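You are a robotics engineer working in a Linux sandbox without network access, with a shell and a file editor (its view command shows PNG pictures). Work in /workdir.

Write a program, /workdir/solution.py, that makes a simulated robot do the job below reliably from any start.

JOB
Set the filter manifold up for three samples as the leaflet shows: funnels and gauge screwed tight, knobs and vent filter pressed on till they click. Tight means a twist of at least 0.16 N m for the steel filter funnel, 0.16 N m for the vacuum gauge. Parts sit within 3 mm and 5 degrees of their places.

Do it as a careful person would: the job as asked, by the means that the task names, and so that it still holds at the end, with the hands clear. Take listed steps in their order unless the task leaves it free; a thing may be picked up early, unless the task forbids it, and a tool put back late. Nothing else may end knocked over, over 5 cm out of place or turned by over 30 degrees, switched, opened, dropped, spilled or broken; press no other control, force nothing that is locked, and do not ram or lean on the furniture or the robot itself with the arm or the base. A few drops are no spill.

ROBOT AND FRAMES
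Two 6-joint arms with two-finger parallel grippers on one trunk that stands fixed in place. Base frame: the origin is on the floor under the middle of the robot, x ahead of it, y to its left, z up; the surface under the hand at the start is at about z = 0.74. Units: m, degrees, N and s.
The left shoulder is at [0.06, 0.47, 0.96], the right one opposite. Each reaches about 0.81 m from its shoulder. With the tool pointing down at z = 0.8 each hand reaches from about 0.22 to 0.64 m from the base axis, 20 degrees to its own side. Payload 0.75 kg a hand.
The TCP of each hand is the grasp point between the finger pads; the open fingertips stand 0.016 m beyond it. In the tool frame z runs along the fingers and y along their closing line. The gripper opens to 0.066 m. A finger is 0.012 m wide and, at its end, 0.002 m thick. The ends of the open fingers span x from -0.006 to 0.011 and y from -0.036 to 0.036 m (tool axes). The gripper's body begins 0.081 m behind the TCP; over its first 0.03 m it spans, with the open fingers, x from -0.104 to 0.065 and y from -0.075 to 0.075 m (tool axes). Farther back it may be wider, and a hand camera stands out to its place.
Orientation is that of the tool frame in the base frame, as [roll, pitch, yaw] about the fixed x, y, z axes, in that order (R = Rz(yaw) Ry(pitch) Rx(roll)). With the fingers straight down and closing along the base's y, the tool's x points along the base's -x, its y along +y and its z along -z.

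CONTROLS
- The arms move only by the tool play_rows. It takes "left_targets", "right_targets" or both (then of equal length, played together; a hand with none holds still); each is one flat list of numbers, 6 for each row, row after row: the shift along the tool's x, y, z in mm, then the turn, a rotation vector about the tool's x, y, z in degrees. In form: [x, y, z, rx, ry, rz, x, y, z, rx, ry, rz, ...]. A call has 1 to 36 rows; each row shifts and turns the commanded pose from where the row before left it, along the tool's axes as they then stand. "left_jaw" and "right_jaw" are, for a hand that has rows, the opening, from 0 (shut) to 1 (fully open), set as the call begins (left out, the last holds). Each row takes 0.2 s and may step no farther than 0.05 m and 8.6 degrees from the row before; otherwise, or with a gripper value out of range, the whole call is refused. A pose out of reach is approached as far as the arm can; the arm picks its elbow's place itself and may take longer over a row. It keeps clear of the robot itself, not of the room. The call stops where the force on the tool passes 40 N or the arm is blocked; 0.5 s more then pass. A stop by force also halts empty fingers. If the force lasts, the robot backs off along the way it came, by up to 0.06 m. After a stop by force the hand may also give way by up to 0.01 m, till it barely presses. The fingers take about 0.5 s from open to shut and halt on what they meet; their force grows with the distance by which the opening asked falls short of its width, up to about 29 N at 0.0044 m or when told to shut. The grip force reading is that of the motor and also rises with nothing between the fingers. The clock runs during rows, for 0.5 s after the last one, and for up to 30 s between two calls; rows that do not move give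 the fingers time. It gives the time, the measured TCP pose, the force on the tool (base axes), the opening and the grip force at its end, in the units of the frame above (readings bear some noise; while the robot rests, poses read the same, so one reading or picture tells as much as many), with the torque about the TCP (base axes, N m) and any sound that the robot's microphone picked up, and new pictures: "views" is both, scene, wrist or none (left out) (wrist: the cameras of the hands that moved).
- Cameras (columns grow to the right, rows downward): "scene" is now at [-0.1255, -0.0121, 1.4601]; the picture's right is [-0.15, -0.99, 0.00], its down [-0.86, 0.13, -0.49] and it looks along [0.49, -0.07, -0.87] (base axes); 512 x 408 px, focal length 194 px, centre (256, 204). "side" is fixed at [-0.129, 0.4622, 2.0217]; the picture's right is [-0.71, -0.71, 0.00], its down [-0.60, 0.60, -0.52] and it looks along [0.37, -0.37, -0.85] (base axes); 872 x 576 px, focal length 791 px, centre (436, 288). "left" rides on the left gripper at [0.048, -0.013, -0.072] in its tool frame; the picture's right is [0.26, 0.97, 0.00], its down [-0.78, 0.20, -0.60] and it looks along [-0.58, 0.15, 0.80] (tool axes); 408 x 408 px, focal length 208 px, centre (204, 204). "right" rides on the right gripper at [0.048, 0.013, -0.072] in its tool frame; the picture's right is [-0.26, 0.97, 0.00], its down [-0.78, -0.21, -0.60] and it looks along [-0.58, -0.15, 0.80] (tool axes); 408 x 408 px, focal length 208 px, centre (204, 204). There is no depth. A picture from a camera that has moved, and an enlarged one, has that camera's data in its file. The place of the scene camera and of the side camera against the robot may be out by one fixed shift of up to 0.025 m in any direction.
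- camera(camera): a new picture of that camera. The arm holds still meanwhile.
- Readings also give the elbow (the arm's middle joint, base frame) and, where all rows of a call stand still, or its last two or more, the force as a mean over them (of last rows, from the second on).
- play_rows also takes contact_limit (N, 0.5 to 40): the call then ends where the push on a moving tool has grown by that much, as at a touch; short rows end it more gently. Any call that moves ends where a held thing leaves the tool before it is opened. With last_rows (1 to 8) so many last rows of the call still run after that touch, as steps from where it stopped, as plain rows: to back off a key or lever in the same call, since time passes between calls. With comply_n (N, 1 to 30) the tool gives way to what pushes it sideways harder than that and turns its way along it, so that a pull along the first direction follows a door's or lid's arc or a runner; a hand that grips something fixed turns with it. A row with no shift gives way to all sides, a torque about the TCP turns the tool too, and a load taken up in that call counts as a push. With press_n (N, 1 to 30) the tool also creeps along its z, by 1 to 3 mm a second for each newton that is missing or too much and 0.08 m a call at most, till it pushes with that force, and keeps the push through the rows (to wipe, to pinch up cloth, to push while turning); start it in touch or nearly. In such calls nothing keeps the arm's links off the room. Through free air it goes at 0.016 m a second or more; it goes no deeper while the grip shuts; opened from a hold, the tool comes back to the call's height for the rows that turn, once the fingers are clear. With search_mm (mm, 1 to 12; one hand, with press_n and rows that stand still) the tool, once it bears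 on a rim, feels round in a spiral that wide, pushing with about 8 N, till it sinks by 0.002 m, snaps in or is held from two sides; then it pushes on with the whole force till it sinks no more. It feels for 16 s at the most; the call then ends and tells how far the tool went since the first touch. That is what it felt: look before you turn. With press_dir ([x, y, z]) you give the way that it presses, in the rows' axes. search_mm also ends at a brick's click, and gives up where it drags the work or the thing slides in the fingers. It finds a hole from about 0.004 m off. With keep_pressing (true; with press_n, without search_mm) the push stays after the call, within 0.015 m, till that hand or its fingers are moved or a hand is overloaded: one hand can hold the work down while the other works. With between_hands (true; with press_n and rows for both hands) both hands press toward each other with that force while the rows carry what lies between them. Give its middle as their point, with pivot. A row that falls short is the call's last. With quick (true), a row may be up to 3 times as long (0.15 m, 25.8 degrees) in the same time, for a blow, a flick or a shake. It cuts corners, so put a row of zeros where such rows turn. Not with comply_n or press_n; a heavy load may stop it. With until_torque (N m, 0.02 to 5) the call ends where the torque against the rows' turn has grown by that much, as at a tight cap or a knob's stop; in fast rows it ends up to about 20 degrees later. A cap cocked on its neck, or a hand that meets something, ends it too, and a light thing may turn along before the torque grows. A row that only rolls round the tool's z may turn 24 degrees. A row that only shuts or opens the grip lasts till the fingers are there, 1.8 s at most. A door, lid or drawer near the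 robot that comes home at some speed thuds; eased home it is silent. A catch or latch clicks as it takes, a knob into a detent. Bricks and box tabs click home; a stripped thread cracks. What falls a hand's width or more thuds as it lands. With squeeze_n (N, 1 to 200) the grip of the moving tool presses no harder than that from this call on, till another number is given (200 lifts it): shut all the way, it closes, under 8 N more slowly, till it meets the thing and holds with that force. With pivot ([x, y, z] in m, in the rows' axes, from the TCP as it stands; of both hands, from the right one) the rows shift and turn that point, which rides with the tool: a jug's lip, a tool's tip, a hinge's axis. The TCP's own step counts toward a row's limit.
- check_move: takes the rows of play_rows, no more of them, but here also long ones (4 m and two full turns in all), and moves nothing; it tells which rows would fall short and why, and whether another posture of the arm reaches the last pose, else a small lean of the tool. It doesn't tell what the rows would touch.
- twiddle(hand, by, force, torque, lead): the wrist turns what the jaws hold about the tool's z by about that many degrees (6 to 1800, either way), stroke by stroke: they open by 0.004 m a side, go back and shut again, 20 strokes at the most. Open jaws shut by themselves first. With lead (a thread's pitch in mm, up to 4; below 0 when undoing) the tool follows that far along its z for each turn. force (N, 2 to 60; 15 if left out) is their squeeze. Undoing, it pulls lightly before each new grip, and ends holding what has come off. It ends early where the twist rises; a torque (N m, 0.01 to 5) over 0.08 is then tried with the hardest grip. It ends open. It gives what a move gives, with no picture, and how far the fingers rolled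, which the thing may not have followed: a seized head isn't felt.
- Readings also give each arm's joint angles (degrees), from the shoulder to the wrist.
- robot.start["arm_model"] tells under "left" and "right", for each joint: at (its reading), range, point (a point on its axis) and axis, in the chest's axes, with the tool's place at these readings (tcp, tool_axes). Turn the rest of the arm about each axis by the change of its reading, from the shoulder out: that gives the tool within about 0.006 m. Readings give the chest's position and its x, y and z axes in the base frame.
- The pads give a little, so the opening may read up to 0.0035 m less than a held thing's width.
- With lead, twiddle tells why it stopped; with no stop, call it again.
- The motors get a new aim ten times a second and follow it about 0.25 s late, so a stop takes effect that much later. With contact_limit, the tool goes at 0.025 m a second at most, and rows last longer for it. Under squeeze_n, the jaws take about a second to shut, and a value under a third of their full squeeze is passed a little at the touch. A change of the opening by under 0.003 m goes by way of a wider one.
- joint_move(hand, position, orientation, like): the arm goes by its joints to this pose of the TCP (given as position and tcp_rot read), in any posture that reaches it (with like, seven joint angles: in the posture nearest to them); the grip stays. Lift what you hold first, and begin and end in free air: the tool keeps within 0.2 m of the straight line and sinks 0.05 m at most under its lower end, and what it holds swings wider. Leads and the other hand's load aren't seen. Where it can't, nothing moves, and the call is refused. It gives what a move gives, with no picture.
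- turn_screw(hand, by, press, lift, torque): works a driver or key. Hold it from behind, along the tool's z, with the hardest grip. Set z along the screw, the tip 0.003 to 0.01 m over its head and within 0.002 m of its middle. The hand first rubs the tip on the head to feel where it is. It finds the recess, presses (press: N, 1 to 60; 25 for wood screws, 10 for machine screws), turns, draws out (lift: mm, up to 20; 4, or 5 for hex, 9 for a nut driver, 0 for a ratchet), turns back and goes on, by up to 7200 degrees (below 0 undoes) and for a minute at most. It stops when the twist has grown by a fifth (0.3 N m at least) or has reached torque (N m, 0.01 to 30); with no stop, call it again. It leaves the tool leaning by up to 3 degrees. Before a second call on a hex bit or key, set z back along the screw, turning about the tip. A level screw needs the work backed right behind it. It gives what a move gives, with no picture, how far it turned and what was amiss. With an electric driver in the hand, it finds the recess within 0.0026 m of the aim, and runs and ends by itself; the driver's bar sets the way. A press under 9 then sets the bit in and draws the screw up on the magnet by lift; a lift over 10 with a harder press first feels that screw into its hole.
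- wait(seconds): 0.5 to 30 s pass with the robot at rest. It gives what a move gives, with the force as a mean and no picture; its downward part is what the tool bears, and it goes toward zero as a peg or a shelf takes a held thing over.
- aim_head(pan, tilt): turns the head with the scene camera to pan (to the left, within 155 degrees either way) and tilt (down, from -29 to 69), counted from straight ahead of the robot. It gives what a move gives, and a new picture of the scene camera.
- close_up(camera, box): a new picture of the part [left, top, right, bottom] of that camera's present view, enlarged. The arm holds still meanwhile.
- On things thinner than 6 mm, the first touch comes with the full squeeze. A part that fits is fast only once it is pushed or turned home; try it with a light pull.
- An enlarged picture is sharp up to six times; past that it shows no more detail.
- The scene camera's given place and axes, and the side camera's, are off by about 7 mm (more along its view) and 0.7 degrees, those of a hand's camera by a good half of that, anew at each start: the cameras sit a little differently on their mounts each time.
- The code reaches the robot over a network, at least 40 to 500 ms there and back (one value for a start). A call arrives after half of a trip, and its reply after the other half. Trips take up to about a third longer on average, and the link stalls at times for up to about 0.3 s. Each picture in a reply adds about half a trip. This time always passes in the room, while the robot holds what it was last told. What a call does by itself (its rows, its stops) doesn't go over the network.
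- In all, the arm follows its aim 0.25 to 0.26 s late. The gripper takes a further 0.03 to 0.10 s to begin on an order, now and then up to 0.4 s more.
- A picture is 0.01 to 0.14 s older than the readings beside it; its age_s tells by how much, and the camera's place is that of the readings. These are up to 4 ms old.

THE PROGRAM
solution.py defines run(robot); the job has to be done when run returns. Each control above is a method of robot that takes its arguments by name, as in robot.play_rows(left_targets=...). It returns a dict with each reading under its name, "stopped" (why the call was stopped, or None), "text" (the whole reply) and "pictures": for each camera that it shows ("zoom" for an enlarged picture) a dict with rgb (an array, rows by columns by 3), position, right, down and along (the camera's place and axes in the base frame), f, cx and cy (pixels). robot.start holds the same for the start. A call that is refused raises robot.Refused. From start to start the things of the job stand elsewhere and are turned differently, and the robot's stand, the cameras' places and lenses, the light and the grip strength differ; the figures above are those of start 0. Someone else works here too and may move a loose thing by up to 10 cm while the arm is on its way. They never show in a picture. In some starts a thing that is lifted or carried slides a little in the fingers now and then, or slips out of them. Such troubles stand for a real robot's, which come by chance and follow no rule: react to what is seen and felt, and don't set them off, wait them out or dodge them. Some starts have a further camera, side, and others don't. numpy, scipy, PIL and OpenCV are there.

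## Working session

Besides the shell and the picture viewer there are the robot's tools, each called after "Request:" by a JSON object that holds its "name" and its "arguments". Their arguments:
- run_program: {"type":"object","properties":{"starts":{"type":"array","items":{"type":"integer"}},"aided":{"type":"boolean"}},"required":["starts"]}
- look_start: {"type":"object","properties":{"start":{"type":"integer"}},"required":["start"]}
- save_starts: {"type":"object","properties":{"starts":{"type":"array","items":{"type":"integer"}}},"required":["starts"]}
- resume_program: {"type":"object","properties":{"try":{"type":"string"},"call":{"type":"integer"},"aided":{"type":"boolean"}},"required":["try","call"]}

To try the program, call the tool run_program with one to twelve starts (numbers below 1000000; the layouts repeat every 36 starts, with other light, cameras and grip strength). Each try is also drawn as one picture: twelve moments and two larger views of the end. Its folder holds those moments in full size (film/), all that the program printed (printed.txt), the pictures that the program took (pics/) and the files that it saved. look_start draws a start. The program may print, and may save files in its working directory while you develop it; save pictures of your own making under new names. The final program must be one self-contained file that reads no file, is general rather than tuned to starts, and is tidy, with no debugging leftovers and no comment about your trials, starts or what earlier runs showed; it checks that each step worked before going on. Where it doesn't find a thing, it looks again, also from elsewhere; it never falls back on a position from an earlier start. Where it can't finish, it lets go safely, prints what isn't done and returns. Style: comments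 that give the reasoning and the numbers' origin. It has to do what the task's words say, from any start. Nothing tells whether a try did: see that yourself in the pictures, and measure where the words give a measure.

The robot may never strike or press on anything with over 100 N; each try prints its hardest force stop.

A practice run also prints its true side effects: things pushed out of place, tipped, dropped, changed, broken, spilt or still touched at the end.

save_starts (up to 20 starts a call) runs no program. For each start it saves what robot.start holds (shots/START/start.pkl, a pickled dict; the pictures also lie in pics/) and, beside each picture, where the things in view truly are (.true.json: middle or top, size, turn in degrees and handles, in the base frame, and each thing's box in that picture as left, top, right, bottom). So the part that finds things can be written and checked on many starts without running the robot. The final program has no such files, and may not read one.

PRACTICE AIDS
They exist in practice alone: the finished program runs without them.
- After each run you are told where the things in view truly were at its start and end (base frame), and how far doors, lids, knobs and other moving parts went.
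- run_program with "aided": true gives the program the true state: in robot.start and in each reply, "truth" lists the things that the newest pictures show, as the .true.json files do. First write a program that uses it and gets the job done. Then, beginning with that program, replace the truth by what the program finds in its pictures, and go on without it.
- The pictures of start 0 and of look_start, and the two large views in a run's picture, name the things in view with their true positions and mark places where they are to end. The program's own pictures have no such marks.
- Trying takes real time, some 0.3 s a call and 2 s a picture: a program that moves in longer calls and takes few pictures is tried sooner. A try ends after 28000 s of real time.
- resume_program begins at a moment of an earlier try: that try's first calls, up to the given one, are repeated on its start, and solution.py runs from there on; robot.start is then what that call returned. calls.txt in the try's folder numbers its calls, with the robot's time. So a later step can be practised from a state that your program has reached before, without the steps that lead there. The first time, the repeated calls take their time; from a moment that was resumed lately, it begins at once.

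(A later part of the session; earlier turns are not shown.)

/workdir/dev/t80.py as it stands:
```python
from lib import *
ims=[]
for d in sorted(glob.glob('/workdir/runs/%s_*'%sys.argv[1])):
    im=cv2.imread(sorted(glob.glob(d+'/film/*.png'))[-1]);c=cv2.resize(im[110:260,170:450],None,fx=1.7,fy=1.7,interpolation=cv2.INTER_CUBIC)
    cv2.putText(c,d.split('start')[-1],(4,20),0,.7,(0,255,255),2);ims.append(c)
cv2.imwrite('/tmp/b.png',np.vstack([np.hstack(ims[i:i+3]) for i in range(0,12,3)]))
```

Request:
{"name": "run_program", "arguments": {"starts": [1030,1031,2016,2017,2018,2019,2020,2021,2022,2023,2024,2025]}}

```text
start 1030: the program ran to its end; ended at 1699 s after 669 calls; force stops 0; side effects: none; picture: runs/042_start1030/film.png
truly, at the start (base frame, m): steel filter support middle [0.568, -0.059, 0.746], turned 47.0 degrees; green membrane holder middle [0.281, -0.075, 0.745], turned 127.0 degrees; red seal ring middle [0.291, -0.26, 0.745], turned -176.0 degrees; funnel lid middle [0.466, -0.547, 0.753], turned -95.0 degrees; steel filter support middle [0.304, 0.124, 0.746], turned -70.0 degrees; green membrane holder middle [0.402, 0.32, 0.745], turned -165.0 degrees; red seal ring middle [0.375, -0.476, 0.745], turned 104.0 degrees; funnel lid middle [0.318, -0.639, 0.753], turned -179.0 degrees; steel filter support middle [0.322, 0.21, 0.746], turned -111.0 degrees; green membrane holder middle [0.397, 0.172, 0.745], turned 65.0 degrees; red seal ring middle [0.305, -0.462, 0.745], turned 92.0 degrees; funnel lid middle [0.606, -0.626, 0.753], turned 71.0 degrees; steel filter funnel middle [0.405, 0.053, 0.786], turned -9.0 degrees; yellow valve knob middle [0.306, -0.394, 0.749], turned 109.0 degrees; steel filter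 funnel middle [0.527, 0.159, 0.786], turned 82.0 degrees; yellow valve knob middle [0.349, -0.56, 0.749], turned 159.0 degrees
truly, at the end (base frame, m): steel filter support middle [0.435, -0.294, 0.813], turned 50.0 degrees; green membrane holder middle [0.436, -0.104, 0.821], turned -172.0 degrees; red seal ring middle [0.436, -0.2, 0.828], turned 169.0 degrees; funnel lid middle [0.435, -0.295, 0.897], turned -80.0 degrees; steel filter support middle [0.435, -0.105, 0.813], turned -40.0 degrees; green membrane holder middle [0.436, -0.295, 0.821], turned 121.0 degrees; red seal ring middle [0.436, -0.295, 0.828], turned -76.0 degrees; funnel lid middle [0.435, -0.201, 0.897], turned -152.0 degrees; steel filter support middle [0.435, -0.2, 0.813], turned -95.0 degrees; green membrane holder middle [0.435, -0.2, 0.821], turned -145.0 degrees; red seal ring middle [0.436, -0.105, 0.828], turned 152.0 degrees; funnel lid middle [0.435, -0.104, 0.897], turned 85.0 degrees; steel filter funnel middle [0.435, -0.105, 0.844], turned -94.0 degrees; yellow valve knob middle [0.379, -0.295, 0.789], turned 21.0 degrees; steel filter funnel middle [0.435, -0.295, 0.844], turned 90.0 degrees; yellow valve knob middle [0.379, -0.2, 0.789], turned -83.0 degrees
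Setback: the right hand was stopped: stopped in row 12 (right hand): the held thing left the tool; the commanded pose is now the measured one.
Setback: the right hand was stopped: stopped in row 29 (right hand): the held thing left the tool; the commanded pose is now the measured one.
Setback: the left hand was stopped: stopped in row 12 (left hand): the held thing left the tool; the commanded pose is now the measured one.
The manifold is set up for three samples.

start 1031: the program ran to its end; ended at 1486 s after 625 calls; force stops 0; side effects: none; picture: runs/042_start1031/film.png
truly, at the start (base frame, m): steel filter support middle [0.521, 0.147, 0.746], turned -162.0 degrees; green membrane holder middle [0.342, 0.042, 0.745], turned -48.0 degrees; red seal ring middle [0.396, -0.498, 0.745], turned 127.0 degrees; funnel lid middle [0.52, -0.603, 0.753], turned 23.0 degrees; steel filter support middle [0.367, 0.337, 0.746], turned -160.0 degrees; green membrane holder middle [0.472, 0.072, 0.745], turned 97.0 degrees; red seal ring middle [0.326, -0.731, 0.745], turned -121.0 degrees; funnel lid middle [0.625, -0.331, 0.753], turned 9.0 degrees; steel filter support middle [0.63, 0.175, 0.746], turned 150.0 degrees; green membrane holder middle [0.521, 0.224, 0.745], turned 53.0 degrees; red seal ring middle [0.691, -0.431, 0.745], turned -177.0 degrees; funnel lid middle [0.621, -0.583, 0.753], turned -41.0 degrees; steel filter funnel middle [0.626, 0.292, 0.786], turned -48.0 degrees; yellow valve knob middle [0.32, -0.578, 0.749], turned -90.0 degrees; steel filter funnel middle [0.335, -0.114, 0.786], turned 102.0 degrees; yellow valve knob middle [0.371, -0.272, 0.749], turned -84.0 degrees
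truly, at the end (base frame, m): steel filter support middle [0.484, -0.2, 0.813], turned -147.0 degrees; green membrane holder middle [0.485, -0.105, 0.821], turned -153.0 degrees; red seal ring middle [0.485, -0.105, 0.828], turned -173.0 degrees; funnel lid middle [0.485, -0.105, 0.897], turned 41.0 degrees; steel filter support middle [0.485, -0.105, 0.813], turned -114.0 degrees; green membrane holder middle [0.485, -0.295, 0.821], turned 22.0 degrees; red seal ring middle [0.484, -0.2, 0.828], turned -76.0 degrees; funnel lid middle [0.485, -0.295, 0.897], turned -51.0 degrees; steel filter support middle [0.485, -0.295, 0.813], turned 15.0 degrees; green membrane holder middle [0.484, -0.2, 0.821], turned -112.0 degrees; red seal ring middle [0.484, -0.295, 0.828], turned -116.0 degrees; funnel lid middle [0.485, -0.2, 0.897], turned -26.0 degrees; steel filter funnel middle [0.485, -0.2, 0.844], turned -108.0 degrees; yellow valve knob middle [0.429, -0.105, 0.789], turned 105.0 degrees; steel filter funnel middle [0.485, -0.105, 0.844], turned 42.0 degrees; yellow valve knob middle [0.429, -0.295, 0.789], turned -68.0 degrees
The manifold is set up for three samples.

start 2016: the program ran to its end; ended at 1450 s after 582 calls; force stops 0; side effects: none; picture: runs/042_start2016/film.png
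truly, at the start (base frame, m): steel filter support middle [0.275, 0.211, 0.746], turned -34.0 degrees; green membrane holder middle [0.662, 0.197, 0.745], turned -72.0 degrees; red seal ring middle [0.367, -0.732, 0.745], turned 32.0 degrees; funnel lid middle [0.607, -0.482, 0.753], turned 47.0 degrees; steel filter support middle [0.481, 0.147, 0.746], turned 177.0 degrees; green membrane holder middle [0.4, 0.077, 0.745], turned 55.0 degrees; red seal ring middle [0.495, -0.544, 0.745], turned -91.0 degrees; funnel lid middle [0.405, -0.517, 0.753], turned -106.0 degrees; steel filter support middle [0.307, 0.084, 0.746], turned 161.0 degrees; green membrane holder middle [0.394, 0.323, 0.745], turned -69.0 degrees; red seal ring middle [0.311, -0.456, 0.745], turned -10.0 degrees; funnel lid middle [0.59, -0.621, 0.753], turned 6.0 degrees; steel filter funnel middle [0.572, 0.067, 0.786], turned -180.0 degrees; yellow valve knob middle [0.461, -0.697, 0.749], turned 86.0 degrees; steel filter funnel middle [0.57, -0.108, 0.786], turned -124.0 degrees; yellow valve knob middle [0.332, -0.374, 0.749], turned -93.0 degrees
truly, at the end (base frame, m): steel filter support middle [0.435, -0.2, 0.813], turned 162.0 degrees; green membrane holder middle [0.435, -0.294, 0.821], turned -143.0 degrees; red seal ring middle [0.435, -0.105, 0.828], turned 137.0 degrees; funnel lid middle [0.435, -0.295, 0.897], turned 77.0 degrees; steel filter support middle [0.435, -0.295, 0.813], turned 161.0 degrees; green membrane holder middle [0.435, -0.2, 0.821], turned -169.0 degrees; red seal ring middle [0.435, -0.294, 0.828], turned 14.0 degrees; funnel lid middle [0.435, -0.2, 0.897], turned -90.0 degrees; steel filter support middle [0.435, -0.105, 0.813], turned 123.0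 degrees; green membrane holder middle [0.435, -0.104, 0.821], turned -143.0 degrees; red seal ring middle [0.435, -0.2, 0.828], turned -10.0 degrees; funnel lid middle [0.435, -0.105, 0.897], turned 22.0 degrees; steel filter funnel middle [0.435, -0.295, 0.844], turned 169.0 degrees; yellow valve knob middle [0.379, -0.105, 0.789], turned -63.0 degrees; steel filter funnel middle [0.435, -0.105, 0.844], turned 177.0 degrees; yellow valve knob middle [0.379, -0.295, 0.789], turned -63.0 degrees
Setback: the right hand was stopped: stopped in row 15 (right hand): the held thing left the tool; the commanded pose is now the measured one.
The manifold is set up for three samples.

start 2017: the program ran to its end; ended at 1725 s after 723 calls; force stops 0; side effects: none; picture: runs/042_start2017/film.png
truly, at the start (base frame, m): steel filter support middle [0.257, -0.172, 0.746], turned -3.0 degrees; green membrane holder middle [0.272, 0.288, 0.745], turned -177.0 degrees; red seal ring middle [0.359, -0.567, 0.745], turned 33.0 degrees; funnel lid middle [0.547, -0.478, 0.753], turned -71.0 degrees; steel filter support middle [0.279, 0.118, 0.746], turned 97.0 degrees; green membrane holder middle [0.272, 0.197, 0.745], turned -86.0 degrees; red seal ring middle [0.232, -0.695, 0.745], turned 12.0 degrees; funnel lid middle [0.586, -0.735, 0.753], turned 93.0 degrees; steel filter support middle [0.597, 0.085, 0.746], turned 17.0 degrees; green membrane holder middle [0.557, -0.013, 0.745], turned 148.0 degrees; red seal ring middle [0.467, -0.608, 0.745], turned 122.0 degrees; funnel lid middle [0.275, -0.522, 0.753], turned 74.0 degrees; steel filter funnel middle [0.367, 0.345, 0.786], turned -22.0 degrees; yellow valve knob middle [0.396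, -0.644, 0.749], turned 43.0 degrees; steel filter funnel middle [0.289, -0.06, 0.786], turned 123.0 degrees; yellow valve knob middle [0.407, -0.459, 0.749], turned -122.0 degrees
truly, at the end (base frame, m): steel filter support middle [0.435, -0.199, 0.813], turned -48.0 degrees; green membrane holder middle [0.435, -0.199, 0.821], turned -162.0 degrees; red seal ring middle [0.436, -0.104, 0.828], turned 106.0 degrees; funnel lid middle [0.435, -0.2, 0.897], turned 34.0 degrees; steel filter support middle [0.435, -0.104, 0.813], turned 67.0 degrees; green membrane holder middle [0.436, -0.104, 0.821], turned -25.0 degrees; red seal ring middle [0.436, -0.295, 0.828], turned 147.0 degrees; funnel lid middle [0.435, -0.294, 0.897], turned 123.0 degrees; steel filter support middle [0.435, -0.295, 0.813], turned -43.0 degrees; green membrane holder middle [0.435, -0.295, 0.821], turned -46.0 degrees; red seal ring middle [0.435, -0.2, 0.828], turned 137.0 degrees; funnel lid middle [0.435, -0.105, 0.897], turned 104.0 degrees; steel filter funnel middle [0.435, -0.295, 0.844], turned -52.0 degrees; yellow valve knob middle [0.379, -0.295, 0.789], turned 143.0 degrees; steel filter funnel middle [0.435, -0.105, 0.844], turned 63.0 degrees; yellow valve knob middle [0.379, -0.2, 0.789], turned 170.0 degrees
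Setback: the right hand was stopped: stopped in row 30 (right hand): the held thing left the tool; the commanded pose is now the measured one.
Setback: the valve knob does not go onto its seat.
The manifold is set up for three samples.

start 2018: the program ran to its end; ended at 1234 s after 560 calls; force stops 0; side effects: none; picture: runs/042_start2018/film.png
truly, at the start (base frame, m): steel filter support middle [0.274, 0.002, 0.746], turned -164.0 degrees; green membrane holder middle [0.562, -0.186, 0.745], turned 83.0 degrees; red seal ring middle [0.32, -0.532, 0.745], turned -37.0 degrees; funnel lid middle [0.59, -0.581, 0.753], turned 10.0 degrees; steel filter support middle [0.325, -0.125, 0.746], turned 97.0 degrees; green membrane holder middle [0.599, 0.049, 0.745], turned -32.0 degrees; red seal ring middle [0.416, -0.543, 0.745], turned -146.0 degrees; funnel lid middle [0.564, -0.366, 0.753], turned 157.0 degrees; steel filter support middle [0.323, 0.105, 0.746], turned -59.0 degrees; green membrane holder middle [0.378, 0.233, 0.745], turned 52.0 degrees; red seal ring middle [0.338, -0.742, 0.745], turned -161.0 degrees; funnel lid middle [0.34, -0.628, 0.753], turned -164.0 degrees; steel filter funnel middle [0.447, 0.054, 0.786], turned 81.0 degrees; yellow valve knob middle [0.508, -0.779, 0.749], turned 85.0 degrees; steel filter funnel middle [0.593, -0.064, 0.786], turned 141.0 degrees; yellow valve knob middle [0.318, -0.309, 0.749], turned 132.0 degrees
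truly, at the end (base frame, m): steel filter support middle [0.435, -0.155, 0.813], turned -149.0 degrees; green membrane holder middle [0.435, -0.155, 0.821], turned 23.0 degrees; red seal ring middle [0.435, -0.25, 0.828], turned 8.0 degrees; funnel lid middle [0.436, -0.155, 0.897], turned 24.0 degrees; steel filter support middle [0.435, -0.25, 0.813], turned -53.0 degrees; green membrane holder middle [0.435, -0.345, 0.821], turned -92.0 degrees; red seal ring middle [0.435, -0.345, 0.828], turned -118.0 degrees; funnel lid middle [0.435, -0.345, 0.897], turned -143.0 degrees; steel filter support middle [0.435, -0.344, 0.813], turned -59.0 degrees; green membrane holder middle [0.435, -0.25, 0.821], turned -83.0 degrees; red seal ring middle [0.435, -0.155, 0.828], turned -56.0 degrees; funnel lid middle [0.435, -0.25, 0.897], turned -134.0 degrees; steel filter funnel middle [0.435, -0.155, 0.844], turned 6.0 degrees; yellow valve knob middle [0.379, -0.155, 0.789], turned 3.0 degrees; steel filter funnel middle [0.435, -0.345, 0.844], turned 171.0 degrees; yellow valve knob middle [0.379, -0.345, 0.789], turned 27.0 degrees
Setback: the valve knob is not where it was.
Setback: the right hand was stopped: stopped in row 13 (right hand): the held thing left the tool; the commanded pose is now the measured one.
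The manifold is set up for three samples.

start 2019: the program ran to its end; ended at 1389 s after 556 calls; force stops 0; side effects: none; picture: runs/042_start2019/film.png
truly, at the start (base frame, m): steel filter support middle [0.286, -0.119, 0.746], turned -68.0 degrees; green membrane holder middle [0.515, 0.178, 0.745], turned -1.0 degrees; red seal ring middle [0.291, -0.419, 0.745], turned 135.0 degrees; funnel lid middle [0.367, -0.594, 0.753], turned -17.0 degrees; steel filter support middle [0.35, 0.246, 0.746], turned 77.0 degrees; green membrane holder middle [0.312, 0.075, 0.745], turned -122.0 degrees; red seal ring middle [0.562, -0.593, 0.745], turned -139.0 degrees; funnel lid middle [0.562, -0.414, 0.753], turned 170.0 degrees; steel filter support middle [0.395, 0.056, 0.746], turned 20.0 degrees; green membrane holder middle [0.337, 0.333, 0.745], turned 71.0 degrees; red seal ring middle [0.281, -0.505, 0.745], turned 9.0 degrees; funnel lid middle [0.69, -0.496, 0.753], turned 65.0 degrees; steel filter funnel middle [0.567, -0.142, 0.786], turned -47.0 degrees; yellow valve knob middle [0.499, -0.499, 0.749], turned -128.0 degrees; steel filter funnel middle [0.567, 0.053, 0.786], turned -129.0 degrees; yellow valve knob middle [0.402, -0.758, 0.749], turned 103.0 degrees
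truly, at the end (base frame, m): steel filter support middle [0.435, -0.104, 0.813], turned -53.0 degrees; green membrane holder middle [0.436, -0.295, 0.821], turned -1.0 degrees; red seal ring middle [0.435, -0.2, 0.828], turned 90.0 degrees; funnel lid middle [0.435, -0.2, 0.897], turned 13.0 degrees; steel filter support middle [0.435, -0.2, 0.813], turned -58.0 degrees; green membrane holder middle [0.435, -0.105, 0.821], turned -121.0 degrees; red seal ring middle [0.435, -0.105, 0.828], turned -64.0 degrees; funnel lid middle [0.435, -0.106, 0.897], turned -174.0 degrees; steel filter support middle [0.435, -0.295, 0.813], turned 5.0 degrees; green membrane holder middle [0.435, -0.2, 0.821], turned -49.0 degrees; red seal ring middle [0.436, -0.296, 0.828], turned 114.0 degrees; funnel lid middle [0.436, -0.295, 0.897], turned 66.0 degrees; steel filter funnel middle [0.435, -0.105, 0.844], turned -122.0 degrees; yellow valve knob middle [0.379, -0.2, 0.789], turned -128.0 degrees; steel filter funnel middle [0.435, -0.295, 0.844], turned -113.0 degrees; yellow valve knob middle [0.379, -0.105, 0.789], turned -31.0 degrees
The manifold is set up for three samples.

start 2020: the program ran to its end; ended at 1442 s after 626 calls; force stops 0; side effects: none; picture: runs/042_start2020/film.png
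truly, at the start (base frame, m): steel filter support middle [0.244, 0.321, 0.746], turned -65.0 degrees; green membrane holder middle [0.32, 0.279, 0.745], turned -94.0 degrees; red seal ring middle [0.24, -0.304, 0.745], turned -42.0 degrees; funnel lid middle [0.342, -0.57, 0.753], turned -114.0 degrees; steel filter support middle [0.328, 0.049, 0.746], turned -101.0 degrees; green membrane holder middle [0.265, -0.049, 0.745], turned 88.0 degrees; red seal ring middle [0.423, -0.586, 0.745], turned -98.0 degrees; funnel lid middle [0.356, -0.678, 0.753], turned -150.0 degrees; steel filter support middle [0.345, 0.197, 0.746], turned 149.0 degrees; green membrane holder middle [0.411, 0.127, 0.745], turned -173.0 degrees; red seal ring middle [0.511, -0.588, 0.745], turned 112.0 degrees; funnel lid middle [0.278, -0.772, 0.753], turned 150.0 degrees; steel filter funnel middle [0.437, 0.313, 0.786], turned -131.0 degrees; yellow valve knob middle [0.279, -0.188, 0.749], turned -143.0 degrees; steel filter funnel middle [0.506, 0.086, 0.786], turned 40.0 degrees; yellow valve knob middle [0.535, -0.499, 0.749], turned 7.0 degrees
truly, at the end (base frame, m): steel filter support middle [0.385, -0.345, 0.813], turned 9.0 degrees; green membrane holder middle [0.385, -0.25, 0.821], turned 115.0 degrees; red seal ring middle [0.386, -0.345, 0.828], turned -118.0 degrees; funnel lid middle [0.385, -0.155, 0.897], turned -99.0 degrees; steel filter support middle [0.385, -0.154, 0.813], turned -162.0 degrees; green membrane holder middle [0.386, -0.154, 0.821], turned 117.0 degrees; red seal ring middle [0.386, -0.155, 0.828], turned -23.0 degrees; funnel lid middle [0.385, -0.249, 0.897], turned -121.0 degrees; steel filter support middle [0.385, -0.25, 0.813],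 turned 29.0 degrees; green membrane holder middle [0.386, -0.345, 0.821], turned 122.0 degrees; red seal ring middle [0.385, -0.25, 0.828], turned -138.0 degrees; funnel lid middle [0.385, -0.345, 0.897], turned -151.0 degrees; steel filter funnel middle [0.385, -0.155, 0.844], turned 163.0 degrees; yellow valve knob middle [0.329, -0.155, 0.789], turned -9.0 degrees; steel filter funnel middle [0.385, -0.25, 0.844], turned -81.0 degrees; yellow valve knob middle [0.329, -0.345, 0.789], turned 110.0 degrees
Setback: the left hand was stopped: stopped in row 12 (left hand): the held thing left the tool; the commanded pose is now the measured one.
Setback: the funnel is not where it was.
The manifold is set up for three samples.

start 2021: the program ran to its end; ended at 1282 s after 568 calls; force stops 0; side effects: none; picture: runs/042_start2021/film.png
truly, at the start (base frame, m): steel filter support middle [0.369, 0.294, 0.746], turned -14.0 degrees; green membrane holder middle [0.617, -0.062, 0.745], turned 108.0 degrees; red seal ring middle [0.606, -0.373, 0.745], turned 131.0 degrees; funnel lid middle [0.533, -0.747, 0.753], turned 97.0 degrees; steel filter support middle [0.391, 0.135, 0.746], turned 143.0 degrees; green membrane holder middle [0.34, -0.128, 0.745], turned -132.0 degrees; red seal ring middle [0.615, -0.581, 0.745], turned -164.0 degrees; funnel lid middle [0.694, -0.73, 0.753], turned 90.0 degrees; steel filter support middle [0.344, -0.034, 0.746], turned 101.0 degrees; green membrane holder middle [0.535, 0.241, 0.745], turned 52.0 degrees; red seal ring middle [0.437, -0.672, 0.745], turned 169.0 degrees; funnel lid middle [0.377, -0.536, 0.753], turned 166.0 degrees; steel filter funnel middle [0.485, 0.016, 0.786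], turned 11.0 degrees; yellow valve knob middle [0.35, -0.464, 0.749], turned 164.0 degrees; steel filter funnel middle [0.693, 0.124, 0.786], turned 91.0 degrees; yellow valve knob middle [0.353, -0.662, 0.749], turned -48.0 degrees
truly, at the end (base frame, m): green membrane holder middle [0.485, -0.345, 0.821], turned 153.0 degrees; red seal ring middle [0.486, -0.345, 0.828], turned 117.0 degrees; funnel lid middle [0.486, -0.155, 0.897], turned 128.0 degrees; steel filter support middle [0.485, -0.345, 0.813], turned -138.0 degrees; green membrane holder middle [0.484, -0.155, 0.821], turned 168.0 degrees; red seal ring middle [0.485, -0.25, 0.828], turned -135.0 degrees; funnel lid middle [0.486, -0.345, 0.897], turned 120.0 degrees; steel filter support middle [0.485, -0.155, 0.813], turned 42.0 degrees; green membrane holder middle [0.485, -0.25, 0.821], turned -7.0 degrees; red seal ring middle [0.484, -0.155, 0.828], turned -101.0 degrees; funnel lid middle [0.486, -0.25, 0.897], turned -179.0 degrees; steel filter funnel middle [0.485, -0.25, 0.844], turned -109.0 degrees; yellow valve knob middle [0.429, -0.345, 0.789], turned 103.0 degrees; steel filter funnel middle [0.485, -0.345, 0.844], turned 76.0 degrees; yellow valve knob middle [0.429, -0.155, 0.789], turned 163.0 degrees; steel filter funnel middle [0.485, -0.155, 0.844], turned -165.0 degrees
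Setback: the valve knob is not where it was.
Setback: the left hand was stopped: stopped in row 16 (left hand): the held thing left the tool; the commanded pose is now the measured one.
Setback: the right hand was stopped: stopped in row 12 (right hand): the held thing left the tool; the commanded pose is now the measured one.
The manifold is set up for three samples.

start 2022: the program ran to its end; ended at 1365 s after 558 calls; force stops 0; side effects: none; picture: runs/042_start2022/film.png
truly, at the start (base frame, m): steel filter support middle [0.319, 0.126, 0.746], turned 180.0 degrees; green membrane holder middle [0.249, 0.234, 0.745], turned 124.0 degrees; red seal ring middle [0.293, -0.765, 0.745], turned -141.0 degrees; funnel lid middle [0.503, -0.414, 0.753], turned 106.0 degrees; steel filter support middle [0.326, 0.041, 0.746], turned -58.0 degrees; green membrane holder middle [0.518, 0.057, 0.745], turned -93.0 degrees; red seal ring middle [0.546, -0.541, 0.745], turned 175.0 degrees; funnel lid middle [0.348, -0.681, 0.753], turned 58.0 degrees; steel filter support middle [0.243, 0.126, 0.746], turned 108.0 degrees; green membrane holder middle [0.418, 0.1, 0.745], turned -118.0 degrees; red seal ring middle [0.596, -0.668, 0.745], turned -161.0 degrees; funnel lid middle [0.361, -0.546, 0.753], turned -118.0 degrees; steel filter funnel middle [0.554, -0.043, 0.786], turned -85.0 degrees; yellow valve knob middle [0.191, -0.743, 0.749], turned -70.0 degrees; steel filter funnel middle [0.254, -0.149, 0.786], turned -30.0 degrees; yellow valve knob middle [0.216, -0.569, 0.749], turned 59.0 degrees
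truly, at the end (base frame, m): steel filter support middle [0.385, -0.25, 0.813], turned 45.0 degrees; green membrane holder middle [0.385, -0.345, 0.821], turned -176.0 degrees; red seal ring middle [0.385, -0.345, 0.828], turned -7.0 degrees; funnel lid middle [0.385, -0.345, 0.897], turned 46.0 degrees; steel filter support middle [0.385, -0.154, 0.813], turned -58.0 degrees; green membrane holder middle [0.385, -0.25, 0.821], turned -167.0 degrees; red seal ring middle [0.385, -0.251, 0.828], turned -170.0 degrees; funnel lid middle [0.385, -0.249, 0.897], turned 88.0 degrees; steel filter support middle [0.385, -0.345, 0.813], turned -177.0 degrees; green membrane holder middle [0.385, -0.154, 0.821], turned -178.0 degrees; red seal ring middle [0.385, -0.155, 0.828], turned -85.0 degrees; funnel lid middle [0.384, -0.155, 0.897], turned -88.0 degrees; steel filter funnel middle [0.385, -0.345, 0.844], turned -55.0 degrees; yellow valve knob middle [0.329, -0.155, 0.789], turned -10.0 degrees; steel filter funnel middle [0.385, -0.155, 0.844], turned -90.0 degrees; yellow valve knob middle [0.329, -0.345, 0.789], turned -121.0 degrees
The manifold is set up for three samples.

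start 2023: the program ran to its end; ended at 1239 s after 549 calls; force stops 0; side effects: none; picture: runs/042_start2023/film.png
truly, at the start (base frame, m): steel filter support middle [0.318, 0.192, 0.746], turned 14.0 degrees; green membrane holder middle [0.293, -0.156, 0.745], turned 105.0 degrees; red seal ring middle [0.318, -0.435, 0.745], turned -118.0 degrees; funnel lid middle [0.407, -0.624, 0.753], turned -112.0 degrees; steel filter support middle [0.469, 0.133, 0.746], turned 60.0 degrees; green membrane holder middle [0.565, -0.161, 0.745], turned 16.0 degrees; red seal ring middle [0.619, -0.47, 0.745], turned 114.0 degrees; funnel lid middle [0.595, -0.313, 0.753], turned -146.0 degrees; steel filter support middle [0.282, 0.061, 0.746], turned -92.0 degrees; green membrane holder middle [0.467, 0.218, 0.745], turned 38.0 degrees; red seal ring middle [0.516, -0.555, 0.745], turned 26.0 degrees; funnel lid middle [0.385, -0.723, 0.753], turned 53.0 degrees; steel filter funnel middle [0.564, 0.108, 0.786], turned 114.0 degrees; yellow valve knob middle [0.635, -0.64, 0.749], turned -48.0 degrees; steel filter funnel middle [0.556, 0.215, 0.786], turned -11.0 degrees; yellow valve knob middle [0.261, -0.553, 0.749], turned -166.0 degrees
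truly, at the end (base frame, m): steel filter support middle [0.435, -0.295, 0.813], turned -122.0 degrees; green membrane holder middle [0.435, -0.106, 0.821], turned 150.0 degrees; red seal ring middle [0.436, -0.295, 0.828], turned -43.0 degrees; funnel lid middle [0.435, -0.105, 0.897], turned -82.0 degrees; steel filter support middle [0.434, -0.2, 0.813], turned -61.0 degrees; green membrane holder middle [0.435, -0.2, 0.821], turned -104.0 degrees; red seal ring middle [0.435, -0.105, 0.828], turned 174.0 degrees; funnel lid middle [0.435, -0.295, 0.897], turned 64.0 degrees; steel filter support middle [0.435, -0.105, 0.813], turned -77.0 degrees; green membrane holder middle [0.435, -0.295, 0.821], turned -7.0 degrees; red seal ring middle [0.435, -0.201, 0.828], turned 42.0 degrees; funnel lid middle [0.435, -0.2, 0.897], turned 83.0 degrees; steel filter funnel middle [0.435, -0.295, 0.844], turned 113.0 degrees; yellow valve knob middle [0.379, -0.2, 0.789], turned -33.0 degrees; steel filter funnel middle [0.435, -0.105, 0.844], turned -101.0 degrees; yellow valve knob middle [0.379, -0.295, 0.789], turned -16.0 degrees
The manifold is set up for three samples.

start 2024: the program ran to its end; ended at 1482 s after 551 calls; force stops 0; side effects: none; picture: runs/042_start2024/film.png
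truly, at the start (base frame, m): steel filter support middle [0.484, 0.137, 0.746], turned -145.0 degrees; green membrane holder middle [0.396, 0.272, 0.745], turned 102.0 degrees; red seal ring middle [0.294, -0.432, 0.745], turned -43.0 degrees; funnel lid middle [0.499, -0.808, 0.753], turned -32.0 degrees; steel filter support middle [0.288, -0.019, 0.746], turned 7.0 degrees; green membrane holder middle [0.558, 0.063, 0.745], turned 14.0 degrees; red seal ring middle [0.506, -0.58, 0.745], turned -66.0 degrees; funnel lid middle [0.359, -0.637, 0.753], turned -77.0 degrees; steel filter support middle [0.526, 0.22, 0.746], turned 52.0 degrees; green membrane holder middle [0.255, 0.095, 0.745], turned 113.0 degrees; red seal ring middle [0.299, -0.78, 0.745], turned 152.0 degrees; funnel lid middle [0.686, -0.608, 0.753], turned 130.0 degrees; steel filter funnel middle [0.345, 0.119, 0.786], turned 177.0 degrees; yellow valve knob middle [0.279, -0.535, 0.749], turned -40.0 degrees; steel filter funnel middle [0.615, -0.066, 0.786], turned 17.0 degrees; yellow valve knob middle [0.408, -0.744, 0.749], turned -121.0 degrees
truly, at the end (base frame, m): steel filter support middle [0.435, -0.25, 0.813], turned -115.0 degrees; green membrane holder middle [0.435, -0.155, 0.821], turned 101.0 degrees; red seal ring middle [0.435, -0.344, 0.828], turned 62.0 degrees; funnel lid middle [0.435, -0.25, 0.897], turned -2.0 degrees; steel filter support middle [0.435, -0.155, 0.813], turned 36.0 degrees; green membrane holder middle [0.435, -0.344, 0.821], turned -77.0 degrees; red seal ring middle [0.435, -0.155, 0.828], turned 9.0 degrees; funnel lid middle [0.435, -0.155, 0.897], turned -47.0 degrees; steel filter support middle [0.435, -0.345, 0.813], turned 52.0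 degrees; green membrane holder middle [0.436, -0.25, 0.821], turned 112.0 degrees; red seal ring middle [0.435, -0.25, 0.828], turned -164.0 degrees; funnel lid middle [0.436, -0.345, 0.897], turned -110.0 degrees; steel filter funnel middle [0.435, -0.155, 0.844], turned 102.0 degrees; yellow valve knob middle [0.379, -0.155, 0.789], turned 155.0 degrees; steel filter funnel middle [0.435, -0.345, 0.844], turned 61.0 degrees; yellow valve knob middle [0.379, -0.25, 0.789], turned -92.0 degrees
Setback: the membrane holder is not where it was.
The manifold is set up for three samples.

start 2025: the program ran to its end; ended at 1307 s after 534 calls; force stops 0; side effects: none; picture: runs/042_start2025/film.png
truly, at the start (base frame, m): steel filter support middle [0.573, -0.047, 0.746], turned -5.0 degrees; green membrane holder middle [0.279, -0.257, 0.745], turned 146.0 degrees; red seal ring middle [0.423, -0.691, 0.745], turned -63.0 degrees; funnel lid middle [0.566, -0.298, 0.753], turned -34.0 degrees; steel filter support middle [0.336, 0.154, 0.746], turned 72.0 degrees; green membrane holder middle [0.603, 0.089, 0.745], turned 6.0 degrees; red seal ring middle [0.684, -0.637, 0.745], turned 6.0 degrees; funnel lid middle [0.514, -0.543, 0.753], turned 174.0 degrees; steel filter support middle [0.269, 0.133, 0.746], turned -84.0 degrees; green membrane holder middle [0.525, 0.231, 0.745], turned 11.0 degrees; red seal ring middle [0.38, -0.517, 0.745], turned 20.0 degrees; funnel lid middle [0.434, -0.786, 0.753], turned 20.0 degrees; steel filter funnel middle [0.352, 0.038, 0.786], turned -91.0 degrees; yellow valve knob middle [0.269, -0.578, 0.749], turned 27.0 degrees; steel filter funnel middle [0.477, 0.113, 0.786], turned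 -6.0 degrees; yellow valve knob middle [0.354, -0.705, 0.749], turned 88.0 degrees
truly, at the end (base frame, m): steel filter support middle [0.436, -0.155, 0.813], turned 11.0 degrees; green membrane holder middle [0.436, -0.155, 0.821], turned 176.0 degrees; red seal ring middle [0.436, -0.154, 0.828], turned 42.0 degrees; funnel lid middle [0.435, -0.345, 0.897], turned -110.0 degrees; steel filter support middle [0.435, -0.25, 0.813], turned 42.0 degrees; green membrane holder middle [0.435, -0.344, 0.821], turned -53.0 degrees; red seal ring middle [0.436, -0.345, 0.828], turned 76.0 degrees; funnel lid middle [0.436, -0.155, 0.897], turned 173.0 degrees; steel filter support middle [0.435, -0.344, 0.813], turned -54.0 degrees; green membrane holder middle [0.435, -0.25, 0.821], turned 26.0 degrees; red seal ring middle [0.435, -0.251, 0.828], turned 125.0 degrees; funnel lid middle [0.436, -0.25, 0.897], turned 50.0 degrees; steel filter funnel middle [0.435, -0.155, 0.844], turned -76.0 degrees; yellow valve knob middle [0.379, -0.345, 0.789], turned 26.0 degrees; steel filter funnel middle [0.435, -0.345, 0.844], turned -5.0 degrees; yellow valve knob middle [0.379, -0.25, 0.789], turned 102.0 degrees
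Setback: the valve knob is not where it was.
The manifold is set up for three samples.
```

```bash
cd /workdir/dev; cat t81.py; python t80.py 042; timeout 540 python t81.py 042
```

```text
# every knob, gauge, vent and funnel, from hand pictures taken after it was let go: offset across the line of sight, and height on its axis
from lib import *
def check(d):
    fs=sorted(glob.glob(d+'/pics/*.png'),key=lambda f:int(os.path.basename(f).split('_')[0]))
    M,cam=find_manifold([View(pic(f)) for f in fs if 'zoom' in f][:6],[(MANIFOLD,HERE)],12)
    hands=[f for f in fs if f.endswith(('left.png','right.png'))][-52:]
    S=[s for s in SEATS if s.kind in(KNOB,GAUGE,VENT,FUNNEL)];R=[[] for _ in S]
    for j,f in enumerate(hands):
        v=View(pic(f));g=inv(v.told)@M;eye=inv(g)[:3,3]
        if abs(eye[0])>.1 or abs(eye[1])>.2 or eye[2]<.14: continue
        late=j>=len(hands)-14
        asm=[(MANIFOLD,HERE)]+[(s.kind.shape,s.pose) for s in S if late or s.kind is not FUNNEL]
        m=fit(v,asm,g,spread(12,3,inv(g)),[],tries=120)
        if m.share<.33 or m.count<220: continue
        for i,s in enumerate(S):
            if s.kind is FUNNEL and not late: continue
            scr=[(sh,m.T@T) for sh,T in asm if T is not s.pose];T=m.T@s.pose
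            p=fit(v,[(s.kind.shape,HERE)],T,spread(2,3),scr,tries=12)
            if p.share>.5 and p.count>30:
                e=(apply(inv(T)@p.T,s.kind.middle)-s.kind.middle)*1e3;h=fit(v,[(s.kind.shape,HERE)],T,spread((.05,.05,3),.1),scr,tries=4)
                R[i].append((norm(np.cross(e,unit(inv(T)[:3,3]-s.kind.middle))),(inv(T)@h.T)[2,3]*1e3,lean(inv(T)@p.T)))
    print(d[-4:],' | '.join('%s %s'%(s.kind.name.split()[0][:3] if s.kind is VENT else s.kind.name.split()[-1][:3],'%.1f %+.1f %.0fd'%tuple(np.median(r,0)) if r else '-') for s,r in zip(S,R)),flush=True)
if __name__=='__main__':
    from multiprocessing import Pool
    Pool(2).map(check,sorted(glob.glob('/workdir/runs/%s_*'%sys.argv[1])),1)
1030 kno 0.2 +0.0 1d | kno 0.3 +0.2 3d | kno 0.2 -0.1 2d | gau 0.5 +0.3 2d | ven 0.3 +0.6 2d | fun 0.4 +1.4 3d | fun 0.2 +0.0 0d | fun 0.2 -0.0 0d
1031 kno 0.2 +0.7 1d | kno 0.2 +0.3 1d | kno 0.2 +0.3 2d | gau 0.4 +0.1 2d | ven 0.2 +0.2 1d | fun - | fun 0.1 +0.1 0d | fun 0.1 -0.1 0d
2016 kno 0.3 -0.2 1d | kno 0.3 +0.1 2d | kno 0.1 -0.5 2d | gau 0.5 +0.0 2d | ven 0.1 -0.0 2d | fun - | fun 0.2 +0.1 0d | fun 0.2 +0.0 0d
2017 kno 0.2 +0.2 1d | kno 0.1 +0.7 1d | kno 0.3 -0.0 2d | gau 0.4 +0.3 2d | ven 0.3 -0.1 1d | fun 0.4 +0.8 1d | fun 0.0 +0.0 0d | fun 0.1 -0.0 0d
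2018 kno 0.2 +0.5 1d | kno 0.1 -0.2 1d | kno 0.4 -0.4 3d | gau 0.3 +0.1 2d | ven 0.2 +0.1 1d | fun 1.2 -0.1 2d | fun 0.2 +0.4 0d | fun 0.1 -0.1 0d
2019 kno 0.1 +0.0 1d | kno 0.5 +0.3 1d | kno 0.4 +0.4 1d | gau 0.4 +0.1 1d | ven 0.3 -0.1 1d | fun 0.2 +0.3 0d | fun 0.2 +0.1 0d | fun 0.1 +0.0 0d
2020 kno 0.1 +0.4 1d | kno 0.2 +0.3 1d | kno 0.1 +0.1 1d | gau 0.4 +0.4 2d | ven 0.2 +0.2 3d | fun 0.6 +2.2 0d | fun 0.1 +0.0 0d | fun 0.1 +0.0 0d
2021 kno 0.2 -0.6 1d | kno 0.2 -1.2 1d | kno 0.2 -0.4 1d | gau 0.3 +0.2 1d | ven 0.1 +0.0 0d | fun 0.7 -0.4 1d | fun 0.1 +0.1 0d | fun 0.1 +0.0 0d
2022 kno 0.2 -0.2 1d | kno 0.2 -0.4 1d | kno 0.1 -0.1 1d | gau 0.2 +0.2 1d | ven 0.1 +0.2 1d | fun 0.4 +0.5 1d | fun 0.3 +0.1 0d | fun 0.1 +0.0 0d
2023 kno 0.1 -0.1 1d | kno 0.2 -0.3 1d | kno 1.3 -4.4 3d | gau 0.3 +0.2 1d | ven 0.6 +0.5 2d | fun 0.2 +0.5 0d | fun 0.2 +0.2 0d | fun 0.1 -0.0 0d
2024 kno 0.3 -0.5 2d | kno 0.5 -0.3 4d | kno 0.2 -0.3 0d | gau 0.3 +0.1 1d | ven 0.1 +0.2 1d | fun 0.5 +1.8 1d | fun 0.1 +0.1 0d | fun 0.1 +0.0 0d
2025 kno 0.2 +0.9 1d | kno 0.2 +0.1 1d | kno 0.1 +0.9 1d | gau 0.4 +0.3 2d | ven 0.3 +0.0 2d | fun - | fun 0.3 -0.1 0d | fun 0.4 -0.0 0d
```

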